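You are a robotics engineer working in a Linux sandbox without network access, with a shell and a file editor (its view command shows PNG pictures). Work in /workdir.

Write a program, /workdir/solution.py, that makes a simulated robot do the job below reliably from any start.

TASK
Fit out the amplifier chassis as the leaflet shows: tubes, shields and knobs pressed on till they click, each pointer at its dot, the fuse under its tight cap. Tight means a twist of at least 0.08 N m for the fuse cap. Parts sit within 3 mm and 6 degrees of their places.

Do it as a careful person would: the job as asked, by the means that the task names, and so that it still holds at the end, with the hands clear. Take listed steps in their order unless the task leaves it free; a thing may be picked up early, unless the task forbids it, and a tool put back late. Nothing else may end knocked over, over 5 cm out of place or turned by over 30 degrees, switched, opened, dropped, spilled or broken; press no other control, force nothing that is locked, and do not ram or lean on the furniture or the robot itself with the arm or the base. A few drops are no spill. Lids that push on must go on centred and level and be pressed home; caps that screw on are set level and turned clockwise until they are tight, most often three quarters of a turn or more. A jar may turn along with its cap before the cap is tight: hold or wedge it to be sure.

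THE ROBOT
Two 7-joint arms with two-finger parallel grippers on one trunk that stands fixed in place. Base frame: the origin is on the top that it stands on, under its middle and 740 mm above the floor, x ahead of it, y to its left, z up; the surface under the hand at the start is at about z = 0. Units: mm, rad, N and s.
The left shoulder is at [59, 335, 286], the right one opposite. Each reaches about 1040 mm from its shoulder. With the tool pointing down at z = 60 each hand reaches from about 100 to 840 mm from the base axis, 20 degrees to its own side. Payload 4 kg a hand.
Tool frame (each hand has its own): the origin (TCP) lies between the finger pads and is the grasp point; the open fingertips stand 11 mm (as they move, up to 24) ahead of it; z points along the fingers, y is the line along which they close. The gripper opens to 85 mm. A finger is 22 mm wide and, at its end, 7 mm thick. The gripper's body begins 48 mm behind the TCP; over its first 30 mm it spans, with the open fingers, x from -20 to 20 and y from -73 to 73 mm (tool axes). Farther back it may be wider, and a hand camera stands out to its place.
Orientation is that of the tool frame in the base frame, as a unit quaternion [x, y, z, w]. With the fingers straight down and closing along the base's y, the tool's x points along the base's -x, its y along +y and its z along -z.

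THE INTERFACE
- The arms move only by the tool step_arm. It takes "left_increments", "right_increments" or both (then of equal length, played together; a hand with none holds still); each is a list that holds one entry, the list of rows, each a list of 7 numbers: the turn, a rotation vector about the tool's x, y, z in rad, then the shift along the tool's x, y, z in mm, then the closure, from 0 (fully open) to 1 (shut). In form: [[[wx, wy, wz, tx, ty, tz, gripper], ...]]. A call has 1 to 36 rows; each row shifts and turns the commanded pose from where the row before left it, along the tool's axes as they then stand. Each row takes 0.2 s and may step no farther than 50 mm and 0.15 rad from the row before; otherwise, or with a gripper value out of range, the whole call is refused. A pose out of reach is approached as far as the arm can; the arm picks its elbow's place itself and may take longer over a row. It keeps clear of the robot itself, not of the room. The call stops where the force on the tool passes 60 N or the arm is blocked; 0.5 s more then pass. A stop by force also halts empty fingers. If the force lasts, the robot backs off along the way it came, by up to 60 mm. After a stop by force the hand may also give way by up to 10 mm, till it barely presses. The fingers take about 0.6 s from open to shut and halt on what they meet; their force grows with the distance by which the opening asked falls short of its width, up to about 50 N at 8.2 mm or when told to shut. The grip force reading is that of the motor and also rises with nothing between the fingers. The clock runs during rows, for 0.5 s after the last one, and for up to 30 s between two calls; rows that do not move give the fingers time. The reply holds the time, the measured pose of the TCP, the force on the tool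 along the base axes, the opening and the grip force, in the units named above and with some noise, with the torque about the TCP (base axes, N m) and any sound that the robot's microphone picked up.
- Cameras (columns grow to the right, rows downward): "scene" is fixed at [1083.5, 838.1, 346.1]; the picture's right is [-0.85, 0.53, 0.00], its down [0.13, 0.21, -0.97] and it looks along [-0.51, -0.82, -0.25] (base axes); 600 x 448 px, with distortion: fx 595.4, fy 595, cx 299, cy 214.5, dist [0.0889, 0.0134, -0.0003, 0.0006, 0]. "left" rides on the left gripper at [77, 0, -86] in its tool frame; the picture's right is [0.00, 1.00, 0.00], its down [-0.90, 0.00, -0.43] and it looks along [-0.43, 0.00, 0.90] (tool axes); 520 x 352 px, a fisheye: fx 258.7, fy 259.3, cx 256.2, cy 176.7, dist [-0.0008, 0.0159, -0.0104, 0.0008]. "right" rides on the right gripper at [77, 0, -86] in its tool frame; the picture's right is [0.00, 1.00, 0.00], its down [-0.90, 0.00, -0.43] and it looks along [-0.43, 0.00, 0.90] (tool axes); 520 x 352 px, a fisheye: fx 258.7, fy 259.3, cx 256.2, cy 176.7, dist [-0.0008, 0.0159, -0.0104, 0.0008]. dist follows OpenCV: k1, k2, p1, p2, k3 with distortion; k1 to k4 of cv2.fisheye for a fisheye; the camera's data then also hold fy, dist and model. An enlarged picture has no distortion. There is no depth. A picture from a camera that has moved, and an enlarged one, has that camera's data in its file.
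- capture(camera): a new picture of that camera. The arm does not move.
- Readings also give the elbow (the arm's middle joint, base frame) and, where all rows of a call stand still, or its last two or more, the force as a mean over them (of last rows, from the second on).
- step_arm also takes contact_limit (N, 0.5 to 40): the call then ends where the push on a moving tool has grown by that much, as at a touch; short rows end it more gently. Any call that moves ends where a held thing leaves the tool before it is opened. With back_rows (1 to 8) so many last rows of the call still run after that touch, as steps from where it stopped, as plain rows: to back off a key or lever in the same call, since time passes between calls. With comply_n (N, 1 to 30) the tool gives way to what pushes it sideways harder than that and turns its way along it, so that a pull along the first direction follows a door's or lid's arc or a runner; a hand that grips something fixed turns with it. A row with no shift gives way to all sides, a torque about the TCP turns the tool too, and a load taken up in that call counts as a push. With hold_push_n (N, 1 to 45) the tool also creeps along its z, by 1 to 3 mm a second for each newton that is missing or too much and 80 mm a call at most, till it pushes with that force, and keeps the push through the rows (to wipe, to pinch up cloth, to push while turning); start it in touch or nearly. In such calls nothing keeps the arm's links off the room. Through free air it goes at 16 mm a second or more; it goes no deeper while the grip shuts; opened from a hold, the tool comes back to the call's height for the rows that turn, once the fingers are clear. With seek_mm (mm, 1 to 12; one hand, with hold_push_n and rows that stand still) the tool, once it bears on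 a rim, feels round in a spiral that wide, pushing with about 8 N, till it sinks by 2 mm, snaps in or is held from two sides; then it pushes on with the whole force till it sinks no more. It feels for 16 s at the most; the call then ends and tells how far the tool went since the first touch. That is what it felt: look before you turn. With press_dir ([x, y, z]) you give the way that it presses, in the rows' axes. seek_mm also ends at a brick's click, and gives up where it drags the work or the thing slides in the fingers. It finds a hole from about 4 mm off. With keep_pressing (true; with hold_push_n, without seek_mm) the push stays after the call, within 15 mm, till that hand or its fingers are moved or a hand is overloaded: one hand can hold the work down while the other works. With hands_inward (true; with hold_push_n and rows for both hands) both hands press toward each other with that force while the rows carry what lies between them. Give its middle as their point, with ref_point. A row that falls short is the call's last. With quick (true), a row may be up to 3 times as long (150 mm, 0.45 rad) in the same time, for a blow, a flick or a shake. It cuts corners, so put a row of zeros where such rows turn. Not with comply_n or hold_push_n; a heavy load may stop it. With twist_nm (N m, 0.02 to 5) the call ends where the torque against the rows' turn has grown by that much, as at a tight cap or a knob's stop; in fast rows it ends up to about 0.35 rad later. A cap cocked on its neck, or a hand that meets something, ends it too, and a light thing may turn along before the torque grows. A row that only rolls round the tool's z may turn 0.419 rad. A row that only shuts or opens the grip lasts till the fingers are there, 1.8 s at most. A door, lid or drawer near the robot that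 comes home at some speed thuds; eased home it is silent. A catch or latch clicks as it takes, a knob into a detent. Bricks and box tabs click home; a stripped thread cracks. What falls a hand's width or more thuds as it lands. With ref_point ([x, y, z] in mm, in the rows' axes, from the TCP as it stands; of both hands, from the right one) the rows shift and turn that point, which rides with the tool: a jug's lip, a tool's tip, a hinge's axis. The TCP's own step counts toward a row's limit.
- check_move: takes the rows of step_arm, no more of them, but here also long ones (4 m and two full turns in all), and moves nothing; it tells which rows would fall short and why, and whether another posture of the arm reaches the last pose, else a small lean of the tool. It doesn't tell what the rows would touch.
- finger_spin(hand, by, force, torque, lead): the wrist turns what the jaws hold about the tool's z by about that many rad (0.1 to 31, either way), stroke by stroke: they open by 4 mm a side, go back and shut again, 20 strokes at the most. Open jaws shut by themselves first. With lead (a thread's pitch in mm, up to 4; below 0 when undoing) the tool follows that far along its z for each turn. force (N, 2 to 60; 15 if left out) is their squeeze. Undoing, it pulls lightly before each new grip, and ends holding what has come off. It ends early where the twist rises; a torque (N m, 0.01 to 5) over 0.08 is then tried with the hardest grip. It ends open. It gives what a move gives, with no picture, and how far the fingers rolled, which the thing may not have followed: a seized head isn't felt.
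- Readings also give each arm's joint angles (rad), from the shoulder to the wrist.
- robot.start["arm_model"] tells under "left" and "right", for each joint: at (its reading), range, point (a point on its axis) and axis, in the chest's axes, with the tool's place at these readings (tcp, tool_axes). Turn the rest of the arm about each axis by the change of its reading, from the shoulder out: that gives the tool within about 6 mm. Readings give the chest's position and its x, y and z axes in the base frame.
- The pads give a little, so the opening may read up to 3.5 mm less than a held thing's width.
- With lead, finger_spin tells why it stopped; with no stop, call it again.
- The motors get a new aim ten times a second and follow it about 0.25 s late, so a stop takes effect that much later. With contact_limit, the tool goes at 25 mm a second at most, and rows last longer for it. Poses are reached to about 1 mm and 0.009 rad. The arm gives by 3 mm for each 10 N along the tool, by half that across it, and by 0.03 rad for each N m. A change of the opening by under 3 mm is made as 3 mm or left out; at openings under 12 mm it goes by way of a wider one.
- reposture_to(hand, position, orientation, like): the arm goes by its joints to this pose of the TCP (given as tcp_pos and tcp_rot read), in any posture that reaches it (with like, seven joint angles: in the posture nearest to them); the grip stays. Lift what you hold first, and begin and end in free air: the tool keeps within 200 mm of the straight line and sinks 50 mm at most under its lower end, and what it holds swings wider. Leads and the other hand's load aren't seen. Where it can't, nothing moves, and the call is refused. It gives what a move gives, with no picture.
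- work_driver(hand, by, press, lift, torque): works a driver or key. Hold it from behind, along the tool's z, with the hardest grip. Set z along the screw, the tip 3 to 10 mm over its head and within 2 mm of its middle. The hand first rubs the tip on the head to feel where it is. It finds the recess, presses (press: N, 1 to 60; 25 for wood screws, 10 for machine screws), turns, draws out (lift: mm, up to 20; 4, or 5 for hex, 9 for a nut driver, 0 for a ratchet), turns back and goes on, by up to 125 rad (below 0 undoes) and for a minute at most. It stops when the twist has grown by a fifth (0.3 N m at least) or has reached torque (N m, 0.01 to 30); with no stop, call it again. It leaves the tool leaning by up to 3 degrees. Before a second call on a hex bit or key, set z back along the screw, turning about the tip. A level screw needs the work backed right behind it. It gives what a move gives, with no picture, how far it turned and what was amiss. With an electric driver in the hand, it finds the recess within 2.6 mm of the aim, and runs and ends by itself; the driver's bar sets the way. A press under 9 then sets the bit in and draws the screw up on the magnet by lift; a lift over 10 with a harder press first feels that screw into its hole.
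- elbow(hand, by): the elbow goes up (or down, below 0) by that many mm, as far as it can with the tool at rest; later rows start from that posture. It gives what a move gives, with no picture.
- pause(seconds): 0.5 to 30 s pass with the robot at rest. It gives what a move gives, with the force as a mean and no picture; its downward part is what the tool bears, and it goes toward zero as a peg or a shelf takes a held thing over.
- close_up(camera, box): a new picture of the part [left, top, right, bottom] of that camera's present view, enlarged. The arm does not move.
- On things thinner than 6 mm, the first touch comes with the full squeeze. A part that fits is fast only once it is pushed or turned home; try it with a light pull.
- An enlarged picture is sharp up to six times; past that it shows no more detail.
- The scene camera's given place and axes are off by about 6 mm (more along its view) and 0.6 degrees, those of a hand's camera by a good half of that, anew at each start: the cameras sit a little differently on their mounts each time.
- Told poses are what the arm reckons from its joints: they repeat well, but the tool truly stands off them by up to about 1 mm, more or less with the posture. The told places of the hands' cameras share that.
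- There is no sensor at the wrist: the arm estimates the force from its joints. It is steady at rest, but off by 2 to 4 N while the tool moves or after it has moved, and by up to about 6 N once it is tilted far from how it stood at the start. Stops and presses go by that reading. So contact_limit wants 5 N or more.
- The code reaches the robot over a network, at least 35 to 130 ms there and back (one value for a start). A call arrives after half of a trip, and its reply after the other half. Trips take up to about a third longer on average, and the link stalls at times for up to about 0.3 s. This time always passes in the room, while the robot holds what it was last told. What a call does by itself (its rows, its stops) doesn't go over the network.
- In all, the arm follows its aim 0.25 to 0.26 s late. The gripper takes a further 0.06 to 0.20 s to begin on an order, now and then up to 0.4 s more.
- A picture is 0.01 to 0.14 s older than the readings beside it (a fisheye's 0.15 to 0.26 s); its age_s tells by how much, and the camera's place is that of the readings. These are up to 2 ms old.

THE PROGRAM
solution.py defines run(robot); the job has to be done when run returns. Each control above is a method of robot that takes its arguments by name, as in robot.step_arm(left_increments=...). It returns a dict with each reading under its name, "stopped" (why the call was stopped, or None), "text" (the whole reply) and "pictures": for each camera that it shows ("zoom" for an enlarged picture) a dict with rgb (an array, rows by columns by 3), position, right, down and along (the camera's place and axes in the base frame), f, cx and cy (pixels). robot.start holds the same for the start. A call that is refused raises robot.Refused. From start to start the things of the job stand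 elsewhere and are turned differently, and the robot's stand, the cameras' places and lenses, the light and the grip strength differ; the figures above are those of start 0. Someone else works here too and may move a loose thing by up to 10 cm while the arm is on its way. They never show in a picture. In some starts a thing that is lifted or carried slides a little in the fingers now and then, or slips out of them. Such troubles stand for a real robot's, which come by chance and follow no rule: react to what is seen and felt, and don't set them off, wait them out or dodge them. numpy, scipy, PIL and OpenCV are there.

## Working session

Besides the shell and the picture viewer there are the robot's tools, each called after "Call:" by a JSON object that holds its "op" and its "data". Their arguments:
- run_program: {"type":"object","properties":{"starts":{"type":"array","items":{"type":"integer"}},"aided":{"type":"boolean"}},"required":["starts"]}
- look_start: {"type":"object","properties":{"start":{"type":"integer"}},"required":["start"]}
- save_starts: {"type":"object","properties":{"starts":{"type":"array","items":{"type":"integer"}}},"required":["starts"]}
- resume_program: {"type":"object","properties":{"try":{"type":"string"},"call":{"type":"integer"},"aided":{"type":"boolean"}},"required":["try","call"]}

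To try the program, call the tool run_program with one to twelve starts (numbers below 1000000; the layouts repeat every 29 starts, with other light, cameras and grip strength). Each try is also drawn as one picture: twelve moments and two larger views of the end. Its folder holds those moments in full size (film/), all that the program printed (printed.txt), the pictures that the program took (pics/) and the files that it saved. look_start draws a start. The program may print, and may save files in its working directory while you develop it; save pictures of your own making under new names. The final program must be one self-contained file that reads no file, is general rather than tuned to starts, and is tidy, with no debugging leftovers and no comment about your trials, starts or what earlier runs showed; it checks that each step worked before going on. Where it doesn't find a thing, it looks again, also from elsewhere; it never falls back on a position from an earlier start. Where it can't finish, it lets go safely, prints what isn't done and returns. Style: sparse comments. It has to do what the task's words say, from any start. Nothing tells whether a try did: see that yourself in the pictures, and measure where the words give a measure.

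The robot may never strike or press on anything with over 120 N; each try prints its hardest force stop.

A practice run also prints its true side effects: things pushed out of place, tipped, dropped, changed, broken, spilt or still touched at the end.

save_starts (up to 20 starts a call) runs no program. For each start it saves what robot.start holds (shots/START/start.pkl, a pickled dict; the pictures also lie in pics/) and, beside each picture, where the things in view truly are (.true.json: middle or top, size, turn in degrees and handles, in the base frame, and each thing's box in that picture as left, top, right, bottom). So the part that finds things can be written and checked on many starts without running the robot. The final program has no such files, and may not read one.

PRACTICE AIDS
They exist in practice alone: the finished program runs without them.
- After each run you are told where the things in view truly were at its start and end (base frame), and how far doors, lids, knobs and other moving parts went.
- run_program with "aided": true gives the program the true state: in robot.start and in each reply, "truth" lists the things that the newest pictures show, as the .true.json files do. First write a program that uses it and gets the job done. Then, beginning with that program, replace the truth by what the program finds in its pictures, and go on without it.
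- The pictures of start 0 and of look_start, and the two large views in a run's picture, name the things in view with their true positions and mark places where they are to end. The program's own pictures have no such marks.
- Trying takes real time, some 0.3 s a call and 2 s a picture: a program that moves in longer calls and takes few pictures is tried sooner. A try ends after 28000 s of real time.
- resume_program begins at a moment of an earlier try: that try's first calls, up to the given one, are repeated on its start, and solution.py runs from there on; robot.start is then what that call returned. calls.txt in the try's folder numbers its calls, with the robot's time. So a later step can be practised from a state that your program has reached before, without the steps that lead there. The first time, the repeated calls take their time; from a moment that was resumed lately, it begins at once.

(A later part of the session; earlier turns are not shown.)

```bash
cd /workdir && for s in 4 6 7 11; do echo "## $s"; grep -n -i "stopped" runs/029_start$s/moves.txt | grep -v "twist\|push on" | cut -c1-330; done; grep stroke runs/029_start{3,6,12,8}/log.txt | cut -c1-140 | head -70
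```

```text
## 4
231:290 step r 538.6 [701.7, 40.0, 107.5] e [-0.2, 0.4, 7.0] F [0.7, 0.2, -1.6] Mz -0.08 gap 21.2 q [0.6, 1.0, 0.0, 0.9, 0.2, 0.9, -0.7]  ["stopped in row 7 (right hand): the force on the tool changed by as much as was asked; the commanded pose now lies on the row's line, as far along as the tool go"]
232:291 step r 547.9 [699.9, 38.1, 103.6] e [-1.8, -1.9, -3.9] F [0.2, -0.1, 0.5] Mz 0.06 gap 21.2 q [0.6, 1.0, 0.0, 1.0, 0.2, 0.8, -0.7]  ['the right tool went since the first touch: [-1.7, -1.9, 0.3]', 'stopped in row 3 (right hand): it sank and bears again, or is held from two sides; the commanded pose is now the measured one
258:321 step r 598.6 [700.9, 99.1, 103.4] e [-1.1, -0.6, 3.4] F [0.2, 0.6, -0.6] Mz 0.11 gap 21.6 q [0.7, 1.1, 0.0, 0.7, 0.2, 1.0, -0.6]  ["stopped in row 6 (right hand): the force on the tool changed by as much as was asked; the commanded pose now lies on the row's line, as far along as the tool go"]
278:344 step r 641.5 [306.6, -457.5, 44.4] e [0.5, -0.9, 8.1] F [1.5, 1.3, 1.1] Mz 0.08 gap 30.0 q [-0.3, 0.6, 0.0, 2.1, 0.2, 0.7, -2.2]  ["stopped in row 5 (right hand): the force on the tool changed by as much as was asked; the commanded pose now lies on the row's line, as far along as the tool go"]
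311:383 step r 710.8 [309.5, -458.4, 44.8] e [1.8, -0.9, 8.5] F [0.6, -0.2, -0.2] Mz -0.0 gap 30.0 q [-0.3, 0.6, 0.0, 2.1, 0.3, 0.7, 1.0]  ["stopped in row 5 (right hand): the force on the tool changed by as much as was asked; the commanded pose now lies on the row's line, as far along as the tool go"]
344:422 step r 779.8 [313.0, -461.1, 44.3] e [1.2, -0.3, 8.0] F [-0.7, 1.8, 1.3] Mz 0.02 gap 30.0 q [-0.7, 0.6, -0.0, 2.2, -0.4, 0.6, 2.0]  ["stopped in row 5 (right hand): the force on the tool changed by as much as was asked; the commanded pose now lies on the row's line, as far along as the tool go"]
405:494 step r 906.3 [309.6, -475.2, 44.6] e [0.3, -0.6, 8.3] F [1.8, 0.9, 1.9] Mz -0.01 gap 30.0 q [-0.5, 0.6, 0.0, 2.1, 0.1, 0.8, -2.4]  ["stopped in row 5 (right hand): the force on the tool changed by as much as was asked; the commanded pose now lies on the row's line, as far along as the tool go"]
414:506 step r 931.8 [320.8, -469.9, 42.4] e [1.2, -1.4, 6.1] F [0.7, 0.2, 1.4] Mz -0.18 gap 30.4 q [-0.9, 0.6, -0.1, 2.2, -0.5, 0.5, 1.9]  ["stopped in row 5 (right hand): the force on the tool changed by as much as was asked; the commanded pose now lies on the row's line, as far along as the tool go"]
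## 6
65:95 step l 154.8 [590.5, 357.3, 118.7] e [0.6, -0.2, 3.8] F [-0.3, 2.3, 1.2] Mz 0.34 gap 28.8 q [-0.0, 0.7, 0.0, 1.5, -0.0, 1.0, -1.1]  ["stopped in row 8 (left hand): the force on the tool changed by as much as was asked; the commanded pose now lies on the row's line, as far along as the tool got"]
257:312 step l 525.6 [475.1, 643.4, 33.1] e [0.6, 0.4, 5.0] F [-0.1, -0.9, -0.5] Mz -0.05 gap 21.3 q [-0.7, 0.9, -0.0, 1.4, -0.1, 1.0, 1.1]  ["stopped in row 7 (left hand): the force on the tool changed by as much as was asked; the commanded pose now lies on the row's line, as far along as the tool got"]
314:377 step l 641.0 [651.8, 375.8, 111.6] e [-0.1, 0.6, 8.9] F [-1.8, 1.2, -0.6] Mz -0.01 gap 30.0 q [0.2, 1.1, -0.0, 0.9, 0.5, 1.5, 0.9]  ["stopped in row 6 (left hand): the force on the tool changed by as much as was asked; the commanded pose now lies on the row's line, as far along as the tool got"]
315:378 step l 649.9 [652.2, 373.9, 105.1] e [0.4, -1.9, -6.5] F [-2.6, 1.7, 1.7] Mz 0.04 gap 30.0 q [0.2, 1.1, 0.0, 0.8, 0.5, 1.6, 0.9]  ['the left tool went since the first touch: [0.1, -1.3, 0.0]', 'stopped in row 3 (left hand): it sank and bears again, or is held from two sides; the commanded pose is now the measured one']
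340:406 step l 698.7 [416.9, 689.6, 29.4] e [0.1, 0.7, 3.2] F [-0.5, -0.2, 1.5] Mz 0.29 gap 29.7 q [-0.8, 0.8, 0.0, 1.6, -0.0, 0.7, -1.3]  ["stopped in row 7 (left hand): the force on the tool changed by as much as was asked; the commanded pose now lies on the row's line, as far along as the tool got"]
366:436 step l 751.0 [652.4, 436.1, 120.6] e [0.2, -0.5, 6.1] F [-2.5, 1.0, 2.1] Mz 0.17 gap 28.8 q [0.1, 1.1, 0.0, 0.9, 0.5, 1.5, 1.0]  ["stopped in row 6 (left hand): the force on the tool changed by as much as was asked; the commanded pose now lies on the row's line, as far along as the tool got"]
395:468 step l 805.9 [509.5, 663.2, 35.3] e [-0.0, 0.3, 5.3] F [-1.3, 0.4, 0.1] Mz 0.21 gap 28.8 q [-0.6, 0.8, 0.0, 1.7, -0.1, 0.5, -1.4]  ["stopped in row 7 (left hand): the force on the tool changed by as much as was asked; the commanded pose now lies on the row's line, as far along as the tool got"]
473:558 step l 950.5 [657.9, 292.4, 110.6] e [0.0, 0.3, 6.1] F [1.4, -0.8, 0.4] Mz 0.05 gap 25.2 q [-0.2, 0.9, -0.0, 1.2, -0.5, 1.2, 2.0]  ["stopped in row 5 (left hand): the force on the tool changed by as much as was asked; the commanded pose now lies on the row's line, as far along as the tool got"]
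474:559 step l 958.6 [657.6, 290.5, 106.7] e [-0.3, -1.9, -3.9] F [0.4, -0.1, 0.4] Mz -0.03 gap 25.2 q [-0.2, 0.9, -0.0, 1.2, -0.5, 1.2, 2.0]  ['the left tool went since the first touch: [-0.4, -1.9, -3.7]', 'stopped in row 3 (left hand): it sank and bears again, or is held from two sides; the commanded pose is now the measured 
491:576 step l 996.4 [657.7, 291.5, 105.7] e [-0.2, -0.2, -0.1] F [0.7, -0.8, -0.1] Mz 0.05 gap 26.0 q [0.0, 0.9, -0.1, 1.2, 0.1, 1.1, -0.3]  ['stopped in row 7 (left hand): the torque grew by the amount asked; the commanded pose is now the measured one']
535:620 step l 1072.7 [657.9, 291.9, 104.4] e [0.0, 0.2, 0.0] F [0.3, 0.8, 0.9] Mz 0.22 gap 26.0 q [0.0, 0.9, -0.0, 1.2, 0.0, 1.1, -0.6]  ['stopped in row 3 (left hand): the torque grew by the amount asked; the commanded pose is now the measured one']
545:630 step l 1085.8 [658.4, 291.4, 104.2] e [0.5, -0.3, -0.2] F [0.5, 1.2, -0.4] Mz 0.2 gap 25.2 q [-0.0, 0.9, -0.2, 1.2, 0.2, 1.1, -0.0]  ['stopped in row 10 (left hand): the torque grew by the amount asked; the commanded pose is now the measured one']
570:659 step l 1134.5 [703.9, 327.0, 102.2] e [-0.1, 0.4, 14.0] F [-0.6, 0.0, 1.3] Mz 0.22 gap 22.4 q [0.2, 1.2, 0.1, 0.6, 0.2, 1.5, -2.1]  ["stopped in row 6 (left hand): the force on the tool changed by as much as was asked; the commanded pose now lies on the row's line, as far along as the tool got"]
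571:660 step l 1142.3 [702.5, 328.6, 92.0] e [-1.4, 1.6, -10.2] F [-0.6, 1.4, 2.5] Mz 0.1 gap 22.4 q [0.2, 1.1, 0.1, 0.7, 0.2, 1.5, -2.1]  ['the left tool went since the first touch: [-1.6, 1.8, -10.2]', 'stopped in row 3 (left hand): it sank and bears again, or is held from two sides; the commanded pose is now the measured one'
596:689 step l 1196.7 [704.2, 386.5, 98.8] e [-0.1, 0.0, 13.1] F [0.0, 0.6, -0.1] Mz -0.03 gap 22.4 q [-0.1, 1.0, -0.0, 0.9, -0.0, 1.2, 0.5]  ["stopped in row 6 (left hand): the force on the tool changed by as much as was asked; the commanded pose now lies on the row's line, as far along as the tool got"]
597:690 step l 1205.4 [703.8, 385.6, 89.3] e [-0.4, -0.9, -9.5] F [1.0, 1.8, 2.5] Mz 0.29 gap 22.4 q [-0.1, 1.0, 0.0, 1.0, 0.0, 1.1, 0.5]  ['the left tool went since the first touch: [-0.7, -0.7, 0.2]', 'stopped in row 3 (left hand): it sank and bears again, or is held from two sides; the commanded pose is now the measured one']
666:798 step l 1353.9 [583.8, 666.7, 38.2] e [-0.2, 0.4, 5.4] F [-0.3, 0.6, 0.8] Mz 0.06 gap 22.4 q [-0.5, 1.1, 0.1, 1.0, 0.1, 1.1, -2.0]  ["stopped in row 7 (left hand): the force on the tool changed by as much as was asked; the commanded pose now lies on the row's line, as far along as the tool got"]
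690:826 step l 1399.5 [704.8, 447.0, 96.5] e [-0.1, 0.3, 10.7] F [0.0, -0.1, 2.7] Mz -0.01 gap 22.4 q [-0.2, 1.0, 0.0, 0.9, -0.0, 1.2, -0.2]  ["stopped in row 7 (left hand): the force on the tool changed by as much as was asked; the commanded pose now lies on the row's line, as far along as the tool got"]
695:831 step l 1405.8 [704.5, 446.5, 84.4] e [3.2, 0.0, 10.4] F [1.2, 1.0, 1.2] Mz 0.0 gap 22.4 q [-0.2, 1.0, 0.0, 0.9, -0.0, 1.2, -0.2]  ['heard: snap', 'stops so far: 1, the hardest at 60 N', 'stopped in row 3 (left hand): the force on the tool passed its limit at 60 N (the readings are from after the stop); the commanded pose
718:858 step l 1446.1 [704.4, 506.5, 99.3] e [-0.3, 0.0, 12.8] F [-1.5, 0.1, -0.5] Mz 0.11 gap 22.4 q [-0.2, 0.9, 0.0, 1.1, 0.0, 0.9, -0.1]  ['stops so far: 1, the hardest at 60 N', "stopped in row 5 (left hand): the force on the tool changed by as much as was asked; the commanded pose now lies on the row's line, as far along as
719:859 step l 1454.8 [703.8, 505.8, 90.1] e [-0.6, -0.7, -9.2] F [0.1, 0.9, 0.3] Mz 0.06 gap 22.4 q [-0.2, 0.9, 0.0, 1.2, 0.0, 0.9, -0.1]  ['the left tool went since the first touch: [-0.5, -0.7, 0.2]', 'stops so far: 1, the hardest at 60 N', 'stopped in row 3 (left hand): it sank and bears again, or is held from two sides; the
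## 7
105:144 step l 262.5 [688.3, 25.1, 128.8] e [0.5, 0.5, 10.0] F [-0.1, 1.1, 0.3] Mz -0.05 gap 28.8 q [0.2, 1.0, -0.0, 1.0, -0.8, 1.1, -1.4]  ["stopped in row 7 (left hand): the force on the tool changed by as much as was asked; the commanded pose now lies on the row's line, as far along as the tool got"]
114:153 step l 274.0 [685.3, 27.1, 124.9] e [4.7, -2.3, 36.6] F [-1.9, 0.7, -0.2] Mz -0.3 gap 28.5 q [0.1, 1.0, -0.0, 1.1, -0.8, 1.1, -1.3]  ['stops so far: 1', 'stopped in row 3 (left hand): the arm was blocked; the commanded pose is now the measured one']
123:162 step l 285.3 [687.4, 24.6, 128.2] e [1.8, -0.4, 11.5] F [-0.4, 0.6, 1.5] Mz 0.05 gap 28.5 q [0.2, 1.0, -0.0, 1.0, -0.8, 1.1, -1.3]  ['stops so far: 1', "stopped in row 6 (left hand): the force on the tool changed by as much as was asked; the commanded pose now lies on the row's line, as far along as the tool got"]
273:339 step l 679.6 [691.7, 144.1, 129.2] e [0.3, 0.0, 10.4] F [-0.6, 0.5, 1.8] Mz -0.27 gap 28.5 q [0.0, 1.0, 0.0, 1.0, -0.7, 1.2, -1.3]  ['stops so far: 1', "stopped in row 6 (left hand): the force on the tool changed by as much as was asked; the commanded pose now lies on the row's line, as far along as the tool got"]
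274:340 step l 683.5 [691.0, 146.4, 120.4] e [-0.7, 2.3, -8.8] F [-1.1, -1.8, 1.3] Mz -0.02 gap 28.5 q [0.0, 1.0, 0.0, 1.0, -0.7, 1.2, -1.3]  ['the left tool went since the first touch: [-1.6, 2.2, -9.1]', 'stops so far: 1', 'stopped in row 3 (left hand): it sank and bears again, or is held from two sides; the commanded pose is 
344:421 step r 818.0 [326.7, -471.8, 41.2] e [-0.7, -0.1, 8.4] F [0.8, -1.9, 2.8] Mz 0.01 gap 30.1 q [-0.6, 0.6, 0.0, 2.1, -0.2, 0.7, -0.3]  ['stops so far: 1', "stopped in row 5 (right hand): the force on the tool changed by as much as was asked; the commanded pose now lies on the row's line, as far along as the tool go"]
353:433 step r 845.7 [327.6, -476.8, 40.5] e [-0.9, -0.1, 7.7] F [0.1, -0.7, 2.8] Mz -0.03 gap 30.1 q [-0.7, 0.6, -0.1, 2.1, -0.1, 0.7, 2.8]  ['stops so far: 1', "stopped in row 5 (right hand): the force on the tool changed by as much as was asked; the commanded pose now lies on the row's line, as far along as the tool go"]
386:472 step r 924.5 [287.9, -450.8, 42.6] e [0.3, -0.5, 9.6] F [2.5, -0.7, 2.7] Mz -0.15 gap 30.1 q [0.0, 0.7, 0.1, 2.2, 0.4, 0.7, -2.8]  ['stops so far: 1', "stopped in row 5 (right hand): the force on the tool changed by as much as was asked; the commanded pose now lies on the row's line, as far along as the tool go"]
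395:484 step r 954.3 [297.8, -463.9, 40.6] e [-0.2, -0.4, 7.6] F [1.8, -2.0, 2.9] Mz -0.07 gap 30.1 q [0.0, 0.8, 0.5, 2.0, -0.2, 0.9, -2.5]  ['stops so far: 1', "stopped in row 5 (right hand): the force on the tool changed by as much as was asked; the commanded pose now lies on the row's line, as far along as the tool go"]
404:496 step r 980.3 [291.9, -466.0, 40.2] e [-0.1, -0.2, 7.4] F [1.2, -2.3, 2.7] Mz -0.04 gap 30.1 q [-0.4, 0.6, 0.0, 2.2, 0.2, 0.6, 0.3]  ['stops so far: 1', "stopped in row 5 (right hand): the force on the tool changed by as much as was asked; the commanded pose now lies on the row's line, as far along as the tool go"]
427:522 step l 1031.1 [656.0, 405.7, 43.5] e [3.5, -4.6, 19.4] F [0.0, -1.6, 1.0] Mz -0.38 gap 52.8 q [0.2, 0.9, 0.1, 1.8, 1.3, 0.5, -2.2]  ['stops so far: 1', "stopped in row 4 (left hand): the force on the tool changed by as much as was asked; the commanded pose now lies on the row's line, as far along as the tool got"]
438:536 step l 1063.0 [660.8, 396.1, 41.8] e [0.8, 0.4, 9.0] F [-1.7, -0.6, 2.9] Mz -0.41 gap 30.4 q [-0.1, 1.0, -0.0, 1.2, 0.0, 1.0, -0.0]  ['stops so far: 1', "stopped in row 5 (left hand): the force on the tool changed by as much as was asked; the commanded pose now lies on the row's line, as far along as the tool got"]
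453:554 step l 1095.5 [646.4, 404.3, 25.2] e [1.8, 0.4, 5.7] F [2.0, -0.3, 0.0] Mz -0.22 gap 24.3 q [0.1, 0.9, 0.4, 1.5, -0.6, 0.7, -2.6]  ['stops so far: 1', 'stopped in row 1 (left hand): the held thing left the tool; the commanded pose is now the measured one']
## 11
83:118 step l 205.5 [588.1, 412.2, 33.9] e [0.7, -0.0, 3.1] F [-1.4, -0.5, 0.2] Mz 0.06 gap 28.5 q [0.3, 1.0, 0.0, 1.5, 0.8, 1.1, -2.1]  ["stopped in row 7 (left hand): the force on the tool changed by as much as was asked; the commanded pose now lies on the row's line, as far along as the tool got"]
210:267 step l 508.9 [648.2, 80.0, 121.6] e [-0.0, -0.0, 10.6] F [0.5, 2.7, 3.1] Mz -0.1 gap 28.8 q [0.1, 1.0, -0.0, 0.9, -0.6, 1.4, -1.2]  ["stopped in row 6 (left hand): the force on the tool changed by as much as was asked; the commanded pose now lies on the row's line, as far along as the tool got"]
211:268 step l 512.1 [648.5, 81.0, 113.2] e [0.3, 1.0, -8.4] F [-0.3, 3.6, 3.3] Mz -0.01 gap 28.8 q [0.1, 1.1, -0.0, 0.9, -0.6, 1.4, -1.2]  ['the left tool went since the first touch: [0.1, 1.0, -8.5]', 'stopped in row 3 (left hand): it sank and bears again, or is held from two sides; the commanded pose is now the measured one']
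286:353 step l 671.4 [294.6, -225.6, 34.5] e [-0.4, -2.6, 12.8] F [-2.6, 1.6, 2.4] Mz 0.04 gap 0.0 q [1.2, 1.0, -0.0, 1.2, 0.0, 1.0, 0.4]  ['stops so far: 1, the hardest at 60 N', 'stopped in row 1 (left hand): the force on the tool passed its limit at 60 N (the readings are from after the stop); the commanded pose is now the me
344:421 step r 803.5 [303.4, -461.7, 42.9] e [0.9, 0.5, 9.9] F [-0.3, 0.6, 3.6] Mz 0.05 gap 29.5 q [0.1, 0.8, 0.5, 2.0, -0.2, 0.9, -2.5]  ['stops so far: 1, the hardest at 60 N', "stopped in row 5 (right hand): the force on the tool changed by as much as was asked; the commanded pose now lies on the row's line, as far along as t
353:433 step r 837.7 [294.5, -461.9, 43.0] e [0.9, -0.3, 10.0] F [-2.7, 0.0, 3.1] Mz 0.05 gap 29.5 q [-0.0, 0.7, 0.1, 2.2, 0.5, 0.7, -2.8]  ['stops so far: 1, the hardest at 60 N', "stopped in row 5 (right hand): the force on the tool changed by as much as was asked; the commanded pose now lies on the row's line, as far along as
362:445 step r 863.1 [294.6, -461.4, 42.9] e [0.5, -0.3, 9.9] F [0.0, 1.4, 3.5] Mz 0.19 gap 29.5 q [-0.1, 0.7, 0.0, 2.2, 0.6, 0.7, 0.3]  ['stops so far: 1, the hardest at 60 N', "stopped in row 5 (right hand): the force on the tool changed by as much as was asked; the commanded pose now lies on the row's line, as far along as th
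371:457 step r 887.6 [304.1, -458.0, 36.4] e [0.3, 0.1, 7.5] F [-0.4, 2.3, 4.0] Mz 0.16 gap 66.8 q [-0.9, 0.7, -0.5, 2.1, 0.4, 0.7, 2.5]  ['stops so far: 1, the hardest at 60 N', "stopped in row 5 (right hand): the force on the tool changed by as much as was asked; the commanded pose now lies on the row's line, as far along as t
404:496 step r 958.8 [326.3, -472.6, 43.5] e [0.6, -0.5, 9.2] F [-0.2, 0.8, 1.4] Mz 0.15 gap 29.5 q [-0.7, 0.6, -0.0, 2.2, -0.3, 0.5, 0.9]  ['stops so far: 1, the hardest at 60 N', "stopped in row 5 (right hand): the force on the tool changed by as much as was asked; the commanded pose now lies on the row's line, as far along as
461:562 step r 1068.2 [312.4, -464.3, 43.5] e [0.6, -0.6, 9.2] F [-1.4, -0.5, 2.0] Mz 0.13 gap 29.5 q [-0.6, 0.6, -0.0, 2.2, -0.2, 0.6, 1.2]  ['stops so far: 1, the hardest at 60 N', "stopped in row 5 (right hand): the force on the tool changed by as much as was asked; the commanded pose now lies on the row's line, as far along 
470:574 step r 1093.6 [309.2, -461.2, 44.2] e [-0.0, -0.3, 7.9] F [-0.1, 0.3, 1.1] Mz 0.08 gap 30.0 q [-0.5, 0.6, 0.0, 2.1, 0.0, 0.8, -2.4]  ['stops so far: 1, the hardest at 60 N', "stopped in row 5 (right hand): the force on the tool changed by as much as was asked; the commanded pose now lies on the row's line, as far along a
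490:597 repo l 1134.5 [281.6, -444.8, 31.8] e [118.2, -241.9, -645.4] F [-0.7, -0.3, -2.6] Mz 0.03 gap 0.0 q [1.1, 1.3, -0.0, 0.5, -0.5, 1.1, 1.1] ('dq', 1.1) ['stops so far: 1, the hardest at 60 N', 'stopped (left hand): the held thing left the tool; the commanded pose is now the measured one']
runs/029_start3/log.txt:   stroke 90 True [ 0.03  0.2  -0.08] [(84.0, -9.0)]
runs/029_start3/log.txt:   stroke 90 True [ 0.25  0.48 -0.05] [(84.0, -98.0)]
runs/029_start3/log.txt:   stroke 90 True [ 0.03  0.39 -0.04] [(83.0, 172.0)]
runs/029_start3/log.txt:   stroke 90 True [-0.39  0.39 -0.11] [(83.0, 82.0)]
runs/029_start3/log.txt:   stroke 90 True [ 0.12  0.41 -0.07] [(83.0, -8.0)]
runs/029_start3/log.txt:   stroke 90 True [ 0.13  0.06 -0.11] [(83.0, -98.0)]
runs/029_start3/log.txt:   stroke 90 True [ 0.11  0.22 -0.08] [(82.0, 173.0)]
runs/029_start3/log.txt:   stroke 90 True [ 0.06  0.24 -0.08] [(82.0, 83.0)]
runs/029_start3/log.txt:   stroke 90 True [ 0.07  0.26 -0.06] [(82.0, -7.0)]
runs/029_start3/log.txt:   stroke 90 True [ 0.3   0.35 -0.14] [(82.0, -97.0)]
runs/029_start3/log.txt:   stroke 90 True [ 0.07  0.35 -0.05] [(81.0, 172.0)]
runs/029_start3/log.txt:   stroke 90 True [0.   0.47 0.01] [(81.0, 83.0)]
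runs/029_start3/log.txt:   stroke 5 False [ 0.17  0.14 -0.2 ] [(81.0, 81.0)]
runs/029_start3/log.txt:   stroke 3 False [ 0.    0.32 -0.24] [(81.0, 82.0)]
runs/029_start6/log.txt:   stroke 90 True [-0.02 -0.22 -0.16] [(84.0, -134.0)]
runs/029_start6/log.txt:   stroke 37 False [ 0.13  0.15 -0.05] [(84.0, -170.0)]
runs/029_start6/log.txt:   stroke 90 True [ 0.17 -0.12 -0.17] [(84.0, 100.0)]
runs/029_start6/log.txt:   stroke 90 True [ 0.01  0.15 -0.25] [(83.0, 9.0)]
runs/029_start6/log.txt:   stroke 90 True [ 0.09  0.27 -0.16] [(83.0, -80.0)]
runs/029_start6/log.txt:   stroke 90 True [ 0.    0.03 -0.19] [(83.0, -170.0)]
runs/029_start6/log.txt:   stroke 90 True [-0.21  0.29 -0.11] [(83.0, 100.0)]
runs/029_start6/log.txt:   stroke 14 False [-0.15  0.04 -0.22] [(83.0, 86.0)]
runs/029_start6/log.txt:   stroke 54 False [ 0.08  0.06 -0.2 ] [(82.0, 33.0)]
runs/029_start12/log.txt:   stroke 37 False [-0.04 -0.17  0.03] [(84.0, 79.0)]
runs/029_start12/log.txt:   stroke 90 True [ 0.18 -0.11 -0.04] [(84.0, -13.0)]
runs/029_start12/log.txt:   stroke 90 True [-0.05  0.11  0.06] [(84.0, -103.0)]
runs/029_start12/log.txt:   stroke 90 True [ 0.18 -0.21  0.06] [(83.0, 165.0)]
runs/029_start12/log.txt:   stroke 90 True [-0.17 -0.12 -0.12] [(83.0, 75.0)]
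runs/029_start12/log.txt:   stroke 52 False [-0.01 -0.23  0.04] [(83.0, 22.0)]
runs/029_start12/log.txt:   stroke 51 False [-0.01 -0.07  0.05] [(83.0, -29.0)]
```

```bash
cd /workdir && sed -n 102,128p runs/029_start7/moves.txt | cut -c1-200; sed -n 686,697p runs/029_start6/moves.txt | cut -c1-200; sed -n 1,14p runs/029_start7/log.txt | cut -c1-160
```

```text
140 step l 257.7 [688.3, 24.4, 157.4] e [0.5, -0.2, 0.3] F [1.0, 0.2, 0.9] Mz -0.22 gap 28.8 q [0.2, 1.0, -0.0, 1.0, -0.7, 1.2, -1.4]  
142 step l 259.4 [687.5, 24.7, 135.3] e [-0.3, 0.1, -0.3] F [0.7, 0.4, 1.7] Mz -0.02 gap 28.8 q [0.1, 1.0, -0.0, 1.0, -0.8, 1.1, -1.4]  
143 step l 260.4 [687.5, 24.8, 135.8] e [-0.3, 0.2, 0.2] F [0.4, 0.5, 1.6] Mz -0.02 gap 28.8 q [0.1, 1.0, -0.0, 1.0, -0.8, 1.1, -1.4]  
144 step l 262.5 [688.3, 25.1, 128.8] e [0.5, 0.5, 10.0] F [-0.1, 1.1, 0.3] Mz -0.05 gap 28.8 q [0.2, 1.0, -0.0, 1.0, -0.8, 1.1, -1.4]  ["stopped in row 7 (left hand): the force on the tool changed by
145 step l 263.7 [688.8, 24.8, 129.0] e [0.5, -0.3, 4.7] F [-2.5, 1.9, 7.4] Mz -0.04 gap 28.8 q [0.2, 1.0, -0.0, 1.0, -0.8, 1.1, -1.4]  
146 step l 264.9 [688.8, 25.1, 128.9] e [1.0, -0.2, 9.1] F [-3.5, 2.4, 12.0] Mz -0.08 gap 28.8 q [0.2, 1.0, -0.0, 1.0, -0.8, 1.1, -1.4]  
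147 step l 266.1 [688.6, 25.4, 128.8] e [1.5, -0.1, 13.5] F [-4.3, 3.0, 16.0] Mz -0.03 gap 28.8 q [0.2, 1.0, -0.0, 1.0, -0.8, 1.1, -1.3]  
148 step l 267.4 [688.5, 25.5, 128.8] e [2.2, -0.4, 18.0] F [-6.2, 4.4, 22.1] Mz -0.07 gap 28.8 q [0.2, 1.0, -0.0, 1.0, -0.8, 1.1, -1.3]  
149 step l 268.6 [688.3, 25.8, 128.7] e [3.2, -0.8, 22.4] F [-5.3, 4.2, 26.7] Mz -0.08 gap 28.8 q [0.1, 1.0, -0.0, 1.0, -0.8, 1.1, -1.3]  
150 step l 269.8 [688.1, 26.1, 128.4] e [4.1, -1.1, 26.6] F [-5.3, 5.2, 32.7] Mz -0.23 gap 28.8 q [0.1, 1.0, -0.0, 1.0, -0.8, 1.1, -1.3]  
151 step l 271.0 [688.0, 26.3, 128.3] e [5.0, -1.7, 31.0] F [-6.3, 4.9, 36.2] Mz -0.22 gap 28.8 q [0.1, 1.0, -0.0, 1.0, -0.8, 1.1, -1.3]  
152 step l 272.2 [687.6, 26.5, 128.2] e [5.8, -2.3, 35.4] F [-5.9, 4.1, 43.4] Mz -0.03 gap 28.5 q [0.1, 1.0, -0.0, 1.1, -0.8, 1.1, -1.3]  
153 step l 274.0 [685.3, 27.1, 124.9] e [4.7, -2.3, 36.6] F [-1.9, 0.7, -0.2] Mz -0.3 gap 28.5 q [0.1, 1.0, -0.0, 1.1, -0.8, 1.1, -1.3]  ['stops so far: 1', 'stopped in row 3 (left hand): the arm was 
154 step l 275.2 [685.4, 26.7, 121.5] e [0.5, -0.3, 1.1] F [-1.3, 1.1, 1.4] Mz -0.1 gap 28.5 q [0.1, 1.0, -0.0, 1.1, -0.8, 1.1, -1.3]  ['stops so far: 1']
155 step l 276.4 [685.5, 26.6, 119.8] e [0.8, -0.4, 3.9] F [-3.6, 1.4, 5.0] Mz -0.21 gap 28.5 q [0.1, 1.0, -0.0, 1.1, -0.8, 1.1, -1.3]  ['stops so far: 1']
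156 step l 277.6 [685.3, 26.8, 119.3] e [1.3, -0.3, 7.9] F [-3.7, 2.4, 9.5] Mz -0.22 gap 28.5 q [0.1, 1.0, -0.0, 1.1, -0.8, 1.1, -1.3]  ['stops so far: 1']
157 step l 279.0 [685.5, 26.5, 119.9] e [0.2, -0.3, 0.6] F [-2.7, 1.0, 0.4] Mz -0.15 gap 28.5 q [0.1, 1.0, -0.0, 1.1, -0.8, 1.1, -1.3]  ['stops so far: 1']
158 step l 280.3 [689.9, 24.1, 138.0] e [2.1, -0.5, 2.4] F [-0.2, 0.0, -1.1] Mz 0.03 gap 28.5 q [0.2, 1.0, -0.0, 1.0, -0.8, 1.1, -1.4]  ['stops so far: 1']
159 step l 281.3 [690.0, 24.1, 137.7] e [2.2, -0.5, 2.1] F [-0.5, 0.1, -0.8] Mz 0.03 gap 28.5 q [0.2, 1.0, -0.0, 1.0, -0.8, 1.1, -1.4]  ['stops so far: 1']
160 step l 282.3 [688.9, 24.6, 136.7] e [2.6, -0.4, 2.6] F [0.4, 0.0, 0.1] Mz -0.12 gap 28.5 q [0.2, 1.0, -0.0, 1.0, -0.8, 1.1, -1.4]  ['stops so far: 1']
161 step l 283.4 [687.6, 24.9, 135.8] e [2.0, -0.1, 2.4] F [1.1, 1.6, -0.3] Mz -0.12 gap 28.5 q [0.2, 1.0, -0.0, 1.0, -0.8, 1.1, -1.4]  ['stops so far: 1']
162 step l 285.3 [687.4, 24.6, 128.2] e [1.8, -0.4, 11.5] F [-0.4, 0.6, 1.5] Mz 0.05 gap 28.5 q [0.2, 1.0, -0.0, 1.0, -0.8, 1.1, -1.3]  ['stops so far: 1', "stopped in row 6 (left hand): the force on 
163 step l 286.6 [686.8, 24.9, 124.0] e [-0.6, 0.3, 0.3] F [-2.1, 1.0, 0.4] Mz -0.05 gap 28.5 q [0.2, 1.0, -0.0, 1.0, -0.8, 1.1, -1.3]  ['stops so far: 1']
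164 step l 287.9 [686.8, 24.8, 120.0] e [-0.3, 0.1, 0.8] F [-1.2, -0.8, 1.8] Mz -0.05 gap 28.5 q [0.2, 1.0, -0.0, 1.0, -0.8, 1.1, -1.3]  ['stops so far: 1']
165 step l 289.1 [687.1, 24.9, 119.6] e [0.2, 0.5, 4.9] F [-4.3, 1.8, 7.2] Mz -0.12 gap 28.5 q [0.2, 1.0, -0.0, 1.0, -0.8, 1.1, -1.3]  ['stops so far: 1']
166 step l 290.3 [686.7, 25.0, 119.3] e [0.6, 0.4, 9.1] F [-3.8, 3.0, 11.4] Mz -0.1 gap 28.5 q [0.2, 1.0, -0.0, 1.0, -0.8, 1.1, -1.3]  ['stops so far: 1']
167 step l 291.5 [687.3, 26.5, 118.4] e [1.9, 1.4, 12.7] F [-3.3, 4.6, 16.4] Mz -0.43 gap 28.5 q [0.1, 1.0, -0.0, 1.0, -0.8, 1.1, -1.3]  ['heard: snap', 'stops so far: 1']
821 repo l 1394.2 [704.9, 446.2, 123.7] e [-0.0, -0.5, -0.3] F [0.0, 0.2, -0.2] Mz 0.04 gap 22.4 q [-0.2, 1.0, 0.0, 0.8, -0.0, 1.3, -0.2] ('dq', 0.03) 
822 step l 1395.0 [704.9, 446.4, 123.7] e [-0.0, -0.3, -0.3] F [-0.1, 0.0, -0.3] Mz 0.02 gap 22.4 q [-0.2, 1.0, 0.0, 0.8, -0.0, 1.3, -0.2]  
824 step l 1396.6 [704.6, 446.5, 103.9] e [-0.3, -0.2, -0.6] F [0.5, 0.2, 0.8] Mz 0.06 gap 22.4 q [-0.2, 1.0, 0.0, 0.9, -0.0, 1.3, -0.2]  
825 step l 1397.6 [704.6, 446.6, 104.7] e [-0.3, -0.1, 0.2] F [0.5, 0.1, 0.8] Mz 0.05 gap 22.4 q [-0.2, 1.0, 0.0, 0.9, -0.0, 1.3, -0.2]  
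826 step l 1399.5 [704.8, 447.0, 96.5] e [-0.1, 0.3, 10.7] F [0.0, -0.1, 2.7] Mz -0.01 gap 22.4 q [-0.2, 1.0, 0.0, 0.9, -0.0, 1.2, -0.2]  ["stopped in row 7 (left hand): the force on the tool changed 
827 step l 1400.8 [704.9, 447.0, 96.6] e [0.1, 0.0, 4.6] F [-2.1, -0.4, 8.0] Mz -0.02 gap 22.4 q [-0.2, 1.0, 0.0, 0.9, -0.0, 1.2, -0.2]  
828 step l 1402.0 [704.9, 446.9, 96.6] e [0.5, -0.0, 9.1] F [-5.0, -1.0, 14.7] Mz 0.01 gap 22.4 q [-0.2, 1.0, 0.0, 0.9, -0.0, 1.2, -0.2]  
829 step l 1403.2 [704.8, 446.9, 96.6] e [1.4, 0.1, 13.6] F [-4.9, -0.8, 19.3] Mz 0.0 gap 22.4 q [-0.2, 1.0, 0.0, 0.9, -0.0, 1.2, -0.2]  
830 step l 1404.4 [704.6, 446.9, 96.5] e [2.2, 0.3, 18.0] F [-5.7, -0.9, 24.6] Mz -0.02 gap 22.4 q [-0.2, 1.0, 0.0, 0.9, -0.0, 1.2, -0.2]  
831 step l 1405.8 [704.5, 446.5, 84.4] e [3.2, 0.0, 10.4] F [1.2, 1.0, 1.2] Mz 0.0 gap 22.4 q [-0.2, 1.0, 0.0, 0.9, -0.0, 1.2, -0.2]  ['heard: snap', 'stops so far: 1, the hardest at 60 N', 'stopped i
832 step l 1406.8 [704.4, 446.5, 84.4] e [-0.1, 0.0, 0.0] F [2.2, 1.0, 1.4] Mz -0.04 gap 22.4 q [-0.2, 1.0, 0.0, 0.9, -0.0, 1.2, -0.2]  ['stops so far: 1, the hardest at 60 N']
833 step l 1407.8 [704.4, 446.5, 84.4] e [0.0, 0.0, 0.0] F [2.5, 1.0, 1.4] Mz -0.02 gap 22.4 q [-0.2, 1.0, 0.0, 0.9, -0.0, 1.2, -0.2]  ['stops so far: 1, the hardest at 60 N']
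== rectifier tube call 91 cpu 24
  100 rectifier tube right shift to [577. 185.] [ 601. -289.   16.] L cost 26 score 0.49
   [pick] rectifier tube [-2.  -0.8 -0.5] tilt 93 / 92.0 yaw 0 
   [held] rectifier tube [ 1.2  2.4 -0.4] tilt 93 / 92.1 yaw 0 
   release off [ 0.3  0.4 -0.2]
  128 rectifier tube left seat [586. 224.  16.] L cost 11 score 0.63
   [pick] rectifier tube [ 0.5  1.5 -0.5] tilt 93 / 92.0 yaw 0 
  REFUSED 136 [558.  62. 629.] [ 0.14  0.4   0.01  0.6  -0.7   1.68 -1.8 ] [-0.295, 1.082, -0.054, 1.251, -0.756, 1.377, 2.398] reposture_to was refused: it fou
   [held] rectifier tube [ 0.9 -1.5  2.6] tilt 2 / 0.3 yaw 0 
  call 153 ['stops so far: 1', 'stopped in row 3 (left hand): the arm was blocked; the commanded pose ']
  call 154 ['stops so far: 1']
  call 155 ['stops so far: 1']
  call 156 ['stops so far: 1']
  call 157 ['stops so far: 1']
```

```bash
cd /workdir && grep -A3 "DROP" runs/02[6-9]_*/log.txt | grep "DROP\|dropped now" | cut -c1-170; echo; grep -c "\[pick\]" runs/02[89]_*/log.txt | tr '\n' ' '; echo; grep "\[held\].*!!" runs/02[89]_*/log.txt | cut -c6-120 | grep -v "start4\|start7\|start11"
```

```text
runs/028_start0/log.txt:   DROP 137 power tube from [ 597. -337.   16.] at [ 596. -337.   66.] seats True
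runs/028_start0/log.txt-   dropped now [([602.0, -343.0, 16.0], 92)]
runs/028_start0/log.txt:   DROP 767 black knob from [516. 432.  10.] at [620. 337.  73.] seats True
runs/028_start0/log.txt-   dropped now [([553.0, 416.0, 9.0], 0)]
runs/028_start1/log.txt:   DROP 372 tube shield from [416. 796.  15.] at [416. 796.  65.] seats True
runs/028_start1/log.txt-   dropped now [([376.0, 735.0, 15.0], 90)]
runs/028_start5/log.txt:   DROP 432 tube shield from [424. 329.  15.] at [463. 275. 255.] seats True
runs/028_start5/log.txt-   dropped now [([561.0, 261.0, 15.0], 90)]
runs/029_start8/log.txt:   DROP 380 tube shield from [520. 766.  15.] at [449. 775.  84.] seats False
runs/029_start8/log.txt-   dropped now [([414.0, 738.0, 15.0], 90)]

runs/028_start0/log.txt:20 runs/028_start1/log.txt:20 runs/028_start2/log.txt:19 runs/028_start3/log.txt:19 runs/028_start4/log.txt:7 runs/028_start5/log.txt:22 runs/029_start10/log.txt:20 runs/029_start11/log.txt:22 runs/029_start12/log.txt:23 runs/029_start3/log.txt:21 runs/029_start4/log.txt:19 runs/029_start6/log.txt:21 runs/029_start7/log.txt:19 runs/029_start8/log.txt:19 
028_start0/log.txt:   [held] power tube [ 0.6  0.  -3.4] tilt 88 / 92.0 yaw 0 !!
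028_start0/log.txt:   [held] tube shield [ 2.   3.  27.9] tilt 119 / 90.0 yaw 0 !!
028_start0/log.txt:   [held] tube shield [ 0.7 -0.7  1.3] tilt 4 / 0.1 yaw 0 !!
028_start2/log.txt:   [held] red knob [-0.4 -0.2 -0.8] tilt 0 / 0.2 yaw 5 !!
028_start2/log.txt:   [held] cream knob [-0.   0.5 -0.3] tilt 0 / 0.2 yaw -5 !!
028_start3/log.txt:   [held] preamp tube [1.1 5.5 0. ] tilt 90 / 90.0 yaw 0 !!
028_start3/log.txt:   [held] preamp tube [ 1.2  5.8 -0.9] tilt 90 / 90.2 yaw 0 !!
028_start3/log.txt:   [held] preamp tube [1.1 5.7 0.2] tilt 90 / 90.2 yaw 0 !!
028_start3/log.txt:   [held] preamp tube [ 1.2  4.6 -0.6] tilt 90 / 90.1 yaw 0 !!
028_start3/log.txt:   [held] preamp tube [ 1.   5.2 -0.1] tilt 90 / 89.9 yaw 0 !!
028_start3/log.txt:   [held] preamp tube [-0.1  1.5 -4.3] tilt 179 / 0.1 yaw 0 !!
028_start3/log.txt:   [held] preamp tube [0.8 2.4 1.4] tilt 83 / 89.9 yaw 0 !!
028_start5/log.txt:   [held] black knob [ 0.9  0.6 -0.7] tilt 0 / 0.1 yaw 8 !!
029_start10/log.txt:   [held] power tube [-4.3  1.5 -0.6] tilt 92 / 91.9 yaw 0 !!
029_start12/log.txt:   [held] rectifier tube [-1.   4.6 -0.4] tilt 93 / 91.9 yaw 0 !!
029_start12/log.txt:   [held] power tube [-0.1 -0.7  3.5] tilt 1 / 0.3 yaw 0 !!
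029_start12/log.txt:   [held] black knob [-0.8 -0.   1.6] tilt 4 / 0.1 yaw 0 !!
029_start6/log.txt:   [held] tube shield [ 0.3 -0.1  4.6] tilt 3 / 0.2 yaw 0 !!
029_start6/log.txt:   [held] black knob [ 0.9 -0.  -0.7] tilt 5 / 0.3 yaw 15 !!
029_start8/log.txt:   [held] rectifier tube [-3.8  4.  -0. ] tilt 91 / 92.1 yaw 0 !!
029_start8/log.txt:   [held] power tube [-0.3 -0.3  3.9] tilt 3 / 0.2 yaw 0 !!
029_start8/log.txt:   [held] preamp tube [-1.   0.5 -4. ] tilt 90 / 89.9 yaw 0 !!
029_start8/log.txt:   [held] tube shield [-0.2 -1.6  4.3] tilt 0 / 0.2 yaw 0 !!
029_start8/log.txt:   [held] fuse cap [-1.4  4.3  3.4] tilt 6 / 0.3 yaw 0 !!
```

```bash
cd /workdir && ls runs/029_start8; cat runs/029_start8/printed.txt | tail -20 | cut -c1-250; sed -n '/^59[0-9] /,$p' runs/029_start8/moves.txt | tail -32 | cut -c1-230
```

```text
calls.txt
film
film.png
log.txt
moves.txt
pics
printed.txt
s0068.pkl
s0095.pkl
s0127.pkl
s0156.pkl
s0185.pkl
s0218.pkl
s0247.pkl
s0278.pkl
s0302.pkl
s0332.pkl
s0344.pkl
s0362.pkl
s0394.pkl
s0419.pkl
s0454.pkl
s0476.pkl
s0515.pkl
s0537.pkl
s0566.pkl
s0591.pkl
solution.py
v001.pkl
v002.pkl
v003.pkl
v004.pkl
v005.pkl
v006.pkl
v007.pkl
v008.pkl
v009.pkl
v010.pkl
v011.pkl
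v012.pkl
v013.pkl
v014.pkl
v015.pkl
v016.pkl
v017.pkl
v018.pkl
v019.pkl
v020.pkl
v021.pkl
v022.pkl
v023.pkl
v024.pkl
v025.pkl
v026.pkl
v027.pkl
v028.pkl
v029.pkl
v030.pkl
v031.pkl
v032.pkl
v033.pkl
v034.pkl
v035.pkl
v036.pkl
v037.pkl
v038.pkl
v039.pkl
v040.pkl
v041.pkl
v042.pkl
v043.pkl
v044.pkl
v045.pkl
v046.pkl
v047.pkl
v048.pkl
v049.pkl
v050.pkl
v051.pkl
v052.pkl
v053.pkl
v054.pkl
v055.pkl
v056.pkl
v057.pkl
v058.pkl
v059.pkl
v060.pkl
v061.pkl
v062.pkl
v063.pkl
v064.pkl
v065.pkl
v066.pkl
v067.pkl
v068.pkl
v069.pkl
v070.pkl
v071.pkl
v072.pkl
v073.pkl
v074.pkl
v075.pkl
v076.pkl
v077.pkl
v078.pkl
v079.pkl
v080.pkl
v081.pkl
v082.pkl
v083.pkl
v084.pkl
v085.pkl
v086.pkl
v087.pkl
v088.pkl
v089.pkl
v090.pkl
v091.pkl
v092.pkl
v093.pkl
v094.pkl
v095.pkl
v096.pkl
v097.pkl
v098.pkl
v099.pkl
v100.pkl
v101.pkl
v102.pkl
Trying again: the tube shield has been moved.
Trying again: a tube shield is not where it was.
Trying again: the arm was held up on its way.
Stopped: the fingers met something over the fuse cap. Not done: fuse cap, red knob, black knob, black knob, cr
590 step l 1102.2 [655.7, 293.6, 106.5] e [0.1, 0.0, 0.2] F [0.1, 0.6, 0.0] Mz 0.0 gap 14.0 q [0.1, 0.8, 0.0, 1.4, 0.1, 0.8, -0.7]  
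591 step l 1104.0 [655.4, 293.9, 156.0] e [-0.2, 0.3, -0.3] F [1.2, 0.0, -1.3] Mz 0.02 gap 14.0 q [0.1, 0.7, 0.0, 1.3, 0.1, 1.0, -0.7]  
592 repo l 1106.9 [698.4, 751.0, 136.9] e [0.1, 0.0, -0.0] F [0.6, 0.0, 0.5] Mz -0.06 gap 14.0 q [-0.6, 1.0, -0.0, 0.8, 0.0, 1.0, 0.0] ('dq', 0.04) 
593 step l 1107.7 [698.1, 750.9, 137.0] e [-0.2, -0.1, 0.1] F [1.2, -0.2, 0.9] Mz -0.02 gap 14.0 q [-0.6, 1.0, -0.0, 0.8, 0.0, 1.0, -0.0]  
595 repo l 1113.5 [644.9, 782.4, 99.8] e [-0.2, 0.7, 0.3] F [3.4, -0.8, 0.1] Mz 0.13 gap 14.0 q [-0.9, 0.9, -0.0, 1.3, -1.1, 0.6, 1.7] ('dq', 0.03) 
596 step l 1114.3 [645.2, 782.2, 99.7] e [0.1, 0.5, 0.2] F [3.4, -0.8, 0.1] Mz 0.12 gap 14.0 q [-0.9, 0.9, -0.0, 1.3, -1.1, 0.6, 1.7]  
598 step l 1116.4 [645.1, 782.2, 99.8] e [-0.0, 0.5, 0.3] F [2.3, -0.2, 0.2] Mz 0.17 gap 33.8 q [-0.9, 0.9, -0.0, 1.4, -1.2, 0.6, 1.8]  
599 repo l 1121.9 [755.3, 782.9, 83.8] e [-0.2, -0.1, -0.2] F [1.1, 0.0, -1.8] Mz 0.09 gap 33.8 q [-0.6, 1.1, 0.0, 0.8, -0.1, 0.7, 0.1] ('dq', 0.04) 
600 step l 1122.6 [755.2, 782.9, 84.0] e [-0.3, -0.1, 0.0] F [1.2, 0.0, -1.8] Mz 0.11 gap 33.8 q [-0.6, 1.1, 0.0, 0.8, -0.1, 0.7, 0.1]  
602 step l 1125.2 [755.1, 782.9, 37.3] e [-0.4, -0.1, 0.3] F [1.8, 0.0, 0.9] Mz -0.0 gap 33.8 q [-0.6, 1.2, 0.0, 0.8, -0.1, 0.6, 0.1]  
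603 step l 1126.1 [755.0, 782.9, 33.7] e [-0.5, -0.1, -0.3] F [1.5, 0.5, 0.0] Mz 0.02 gap 33.8 q [-0.6, 1.2, 0.0, 0.8, -0.1, 0.6, 0.1]  
604 step l 1127.1 [755.1, 782.9, 34.0] e [-0.8, -0.2, -0.2] F [1.6, 0.5, 0.0] Mz 0.03 gap 33.8 q [-0.6, 1.2, 0.0, 0.8, -0.1, 0.6, 0.1]  
605 step l 1128.0 [755.5, 783.3, 33.8] e [-0.6, 0.1, -0.4] F [1.3, 0.2, -0.8] Mz 0.07 gap 33.8 q [-0.6, 1.2, 0.0, 0.8, -0.1, 0.6, 0.1]  
606 step l 1129.0 [755.8, 783.3, 34.2] e [-0.3, 0.1, -0.0] F [1.5, 0.2, -0.7] Mz 0.08 gap 25.2 q [-0.6, 1.2, 0.0, 0.8, -0.1, 0.6, 0.1]  
607 step l 1130.8 [755.6, 782.9, 85.0] e [-0.5, -0.3, 0.8] F [2.4, 0.0, 0.3] Mz 0.21 gap 25.2 q [-0.6, 1.1, 0.0, 0.8, -0.1, 0.7, 0.1]  
608 repo l 1136.8 [655.5, 293.5, 232.6] e [0.2, 0.5, 0.4] F [0.4, -1.2, -0.3] Mz 0.08 gap 24.8 q [-0.2, 0.8, -0.0, 1.0, -0.5, 1.5, 1.9] ('dq', 0.01) 
609 repo l 1138.2 [655.3, 293.3, 141.6] e [-0.0, 0.3, -0.6] F [0.8, -2.0, 0.8] Mz -0.02 gap 24.8 q [-0.2, 0.9, -0.0, 1.1, -0.5, 1.3, 2.0] ('dq', 0.01) 
610 step l 1138.9 [655.3, 293.3, 141.8] e [-0.0, 0.3, -0.4] F [0.8, -2.0, 0.9] Mz -0.03 gap 24.8 q [-0.2, 0.9, -0.0, 1.1, -0.5, 1.3, 2.0]  
612 step l 1140.7 [655.4, 292.9, 114.1] e [0.1, -0.1, -0.1] F [0.9, -0.8, -0.1] Mz 0.01 gap 24.8 q [-0.2, 0.9, -0.0, 1.2, -0.5, 1.2, 2.0]  
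613 step l 1141.8 [655.5, 293.1, 114.5] e [0.2, 0.1, 0.3] F [0.9, -0.8, -0.1] Mz 0.03 gap 24.8 q [-0.2, 0.9, -0.0, 1.2, -0.5, 1.2, 2.0]  
614 step l 1143.6 [655.7, 292.5, 106.5] e [0.4, -0.5, 2.6] F [0.9, -2.4, 3.6] Mz 0.04 gap 24.8 q [-0.2, 0.9, -0.0, 1.2, -0.5, 1.2, 2.0]  
615 step l 1144.5 [655.7, 292.5, 106.5] e [0.0, 0.0, 0.0] F [1.9, -2.8, 0.4] Mz 0.08 gap 24.8 q [-0.2, 0.9, -0.0, 1.2, -0.5, 1.2, 2.0]  
616 step l 1145.5 [655.7, 292.5, 106.4] e [0.0, 0.0, -0.1] F [1.9, -2.6, -0.2] Mz 0.07 gap 33.5 q [-0.2, 0.9, -0.0, 1.2, -0.5, 1.2, 2.0]  
617 step l 1147.2 [655.6, 292.1, 157.1] e [-0.1, -0.4, 0.6] F [1.4, -0.9, -0.7] Mz 0.12 gap 33.5 q [-0.2, 0.9, -0.0, 1.1, -0.5, 1.3, 2.0]  
618 step l 1148.3 [655.5, 292.1, 156.8] e [-0.2, -0.4, 0.3] F [1.3, -0.9, -0.9] Mz 0.13 gap 33.5 q [-0.2, 0.9, -0.0, 1.1, -0.5, 1.3, 2.0]  
619 repo l 1157.2 [655.2, 293.4, 176.4] e [-0.1, -0.0, 0.4] F [-0.1, 0.6, 0.0] Mz 0.01 gap 33.5 q [0.1, 0.8, 0.0, 1.1, -0.0, 1.3, -0.8] ('dq', 0.01) 
620 repo l 1158.1 [655.1, 293.2, 156.1] e [-0.2, -0.2, 0.1] F [0.3, 1.1, 0.2] Mz -0.05 gap 33.5 q [0.1, 0.8, 0.0, 1.1, -0.0, 1.2, -0.8] ('dq', 0.01) 
621 step l 1158.8 [655.2, 293.2, 156.3] e [-0.1, -0.2, 0.3] F [0.3, 1.2, 0.2] Mz -0.04 gap 33.5 q [0.1, 0.8, 0.0, 1.1, -0.0, 1.2, -0.8]  
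622 step l 1161.6 [655.0, 295.2, 115.0] e [-0.3, 1.8, 9.0] F [0.0, 1.5, 0.9] Mz 0.09 gap 33.5 q [0.1, 0.8, 0.0, 1.2, -0.0, 1.1, -0.8]  ["stopped in row 6 (left hand): the force on the tool changed by as much as was asked; the comm
623 repo l 1165.1 [329.6, 520.1, 419.7] e [-0.4, 0.1, -0.3] F [1.0, -0.7, -0.1] Mz 0.01 gap 33.5 q [-0.5, -0.1, 0.1, 1.6, -0.0, 1.5, 0.1] ('dq', 0.12) 
624 step l 1165.8 [330.1, 520.1, 419.6] e [0.1, 0.1, -0.4] F [0.9, -0.6, 0.0] Mz 0.02 gap 33.5 q [-0.5, -0.1, 0.1, 1.6, -0.0, 1.5, 0.1]  
```

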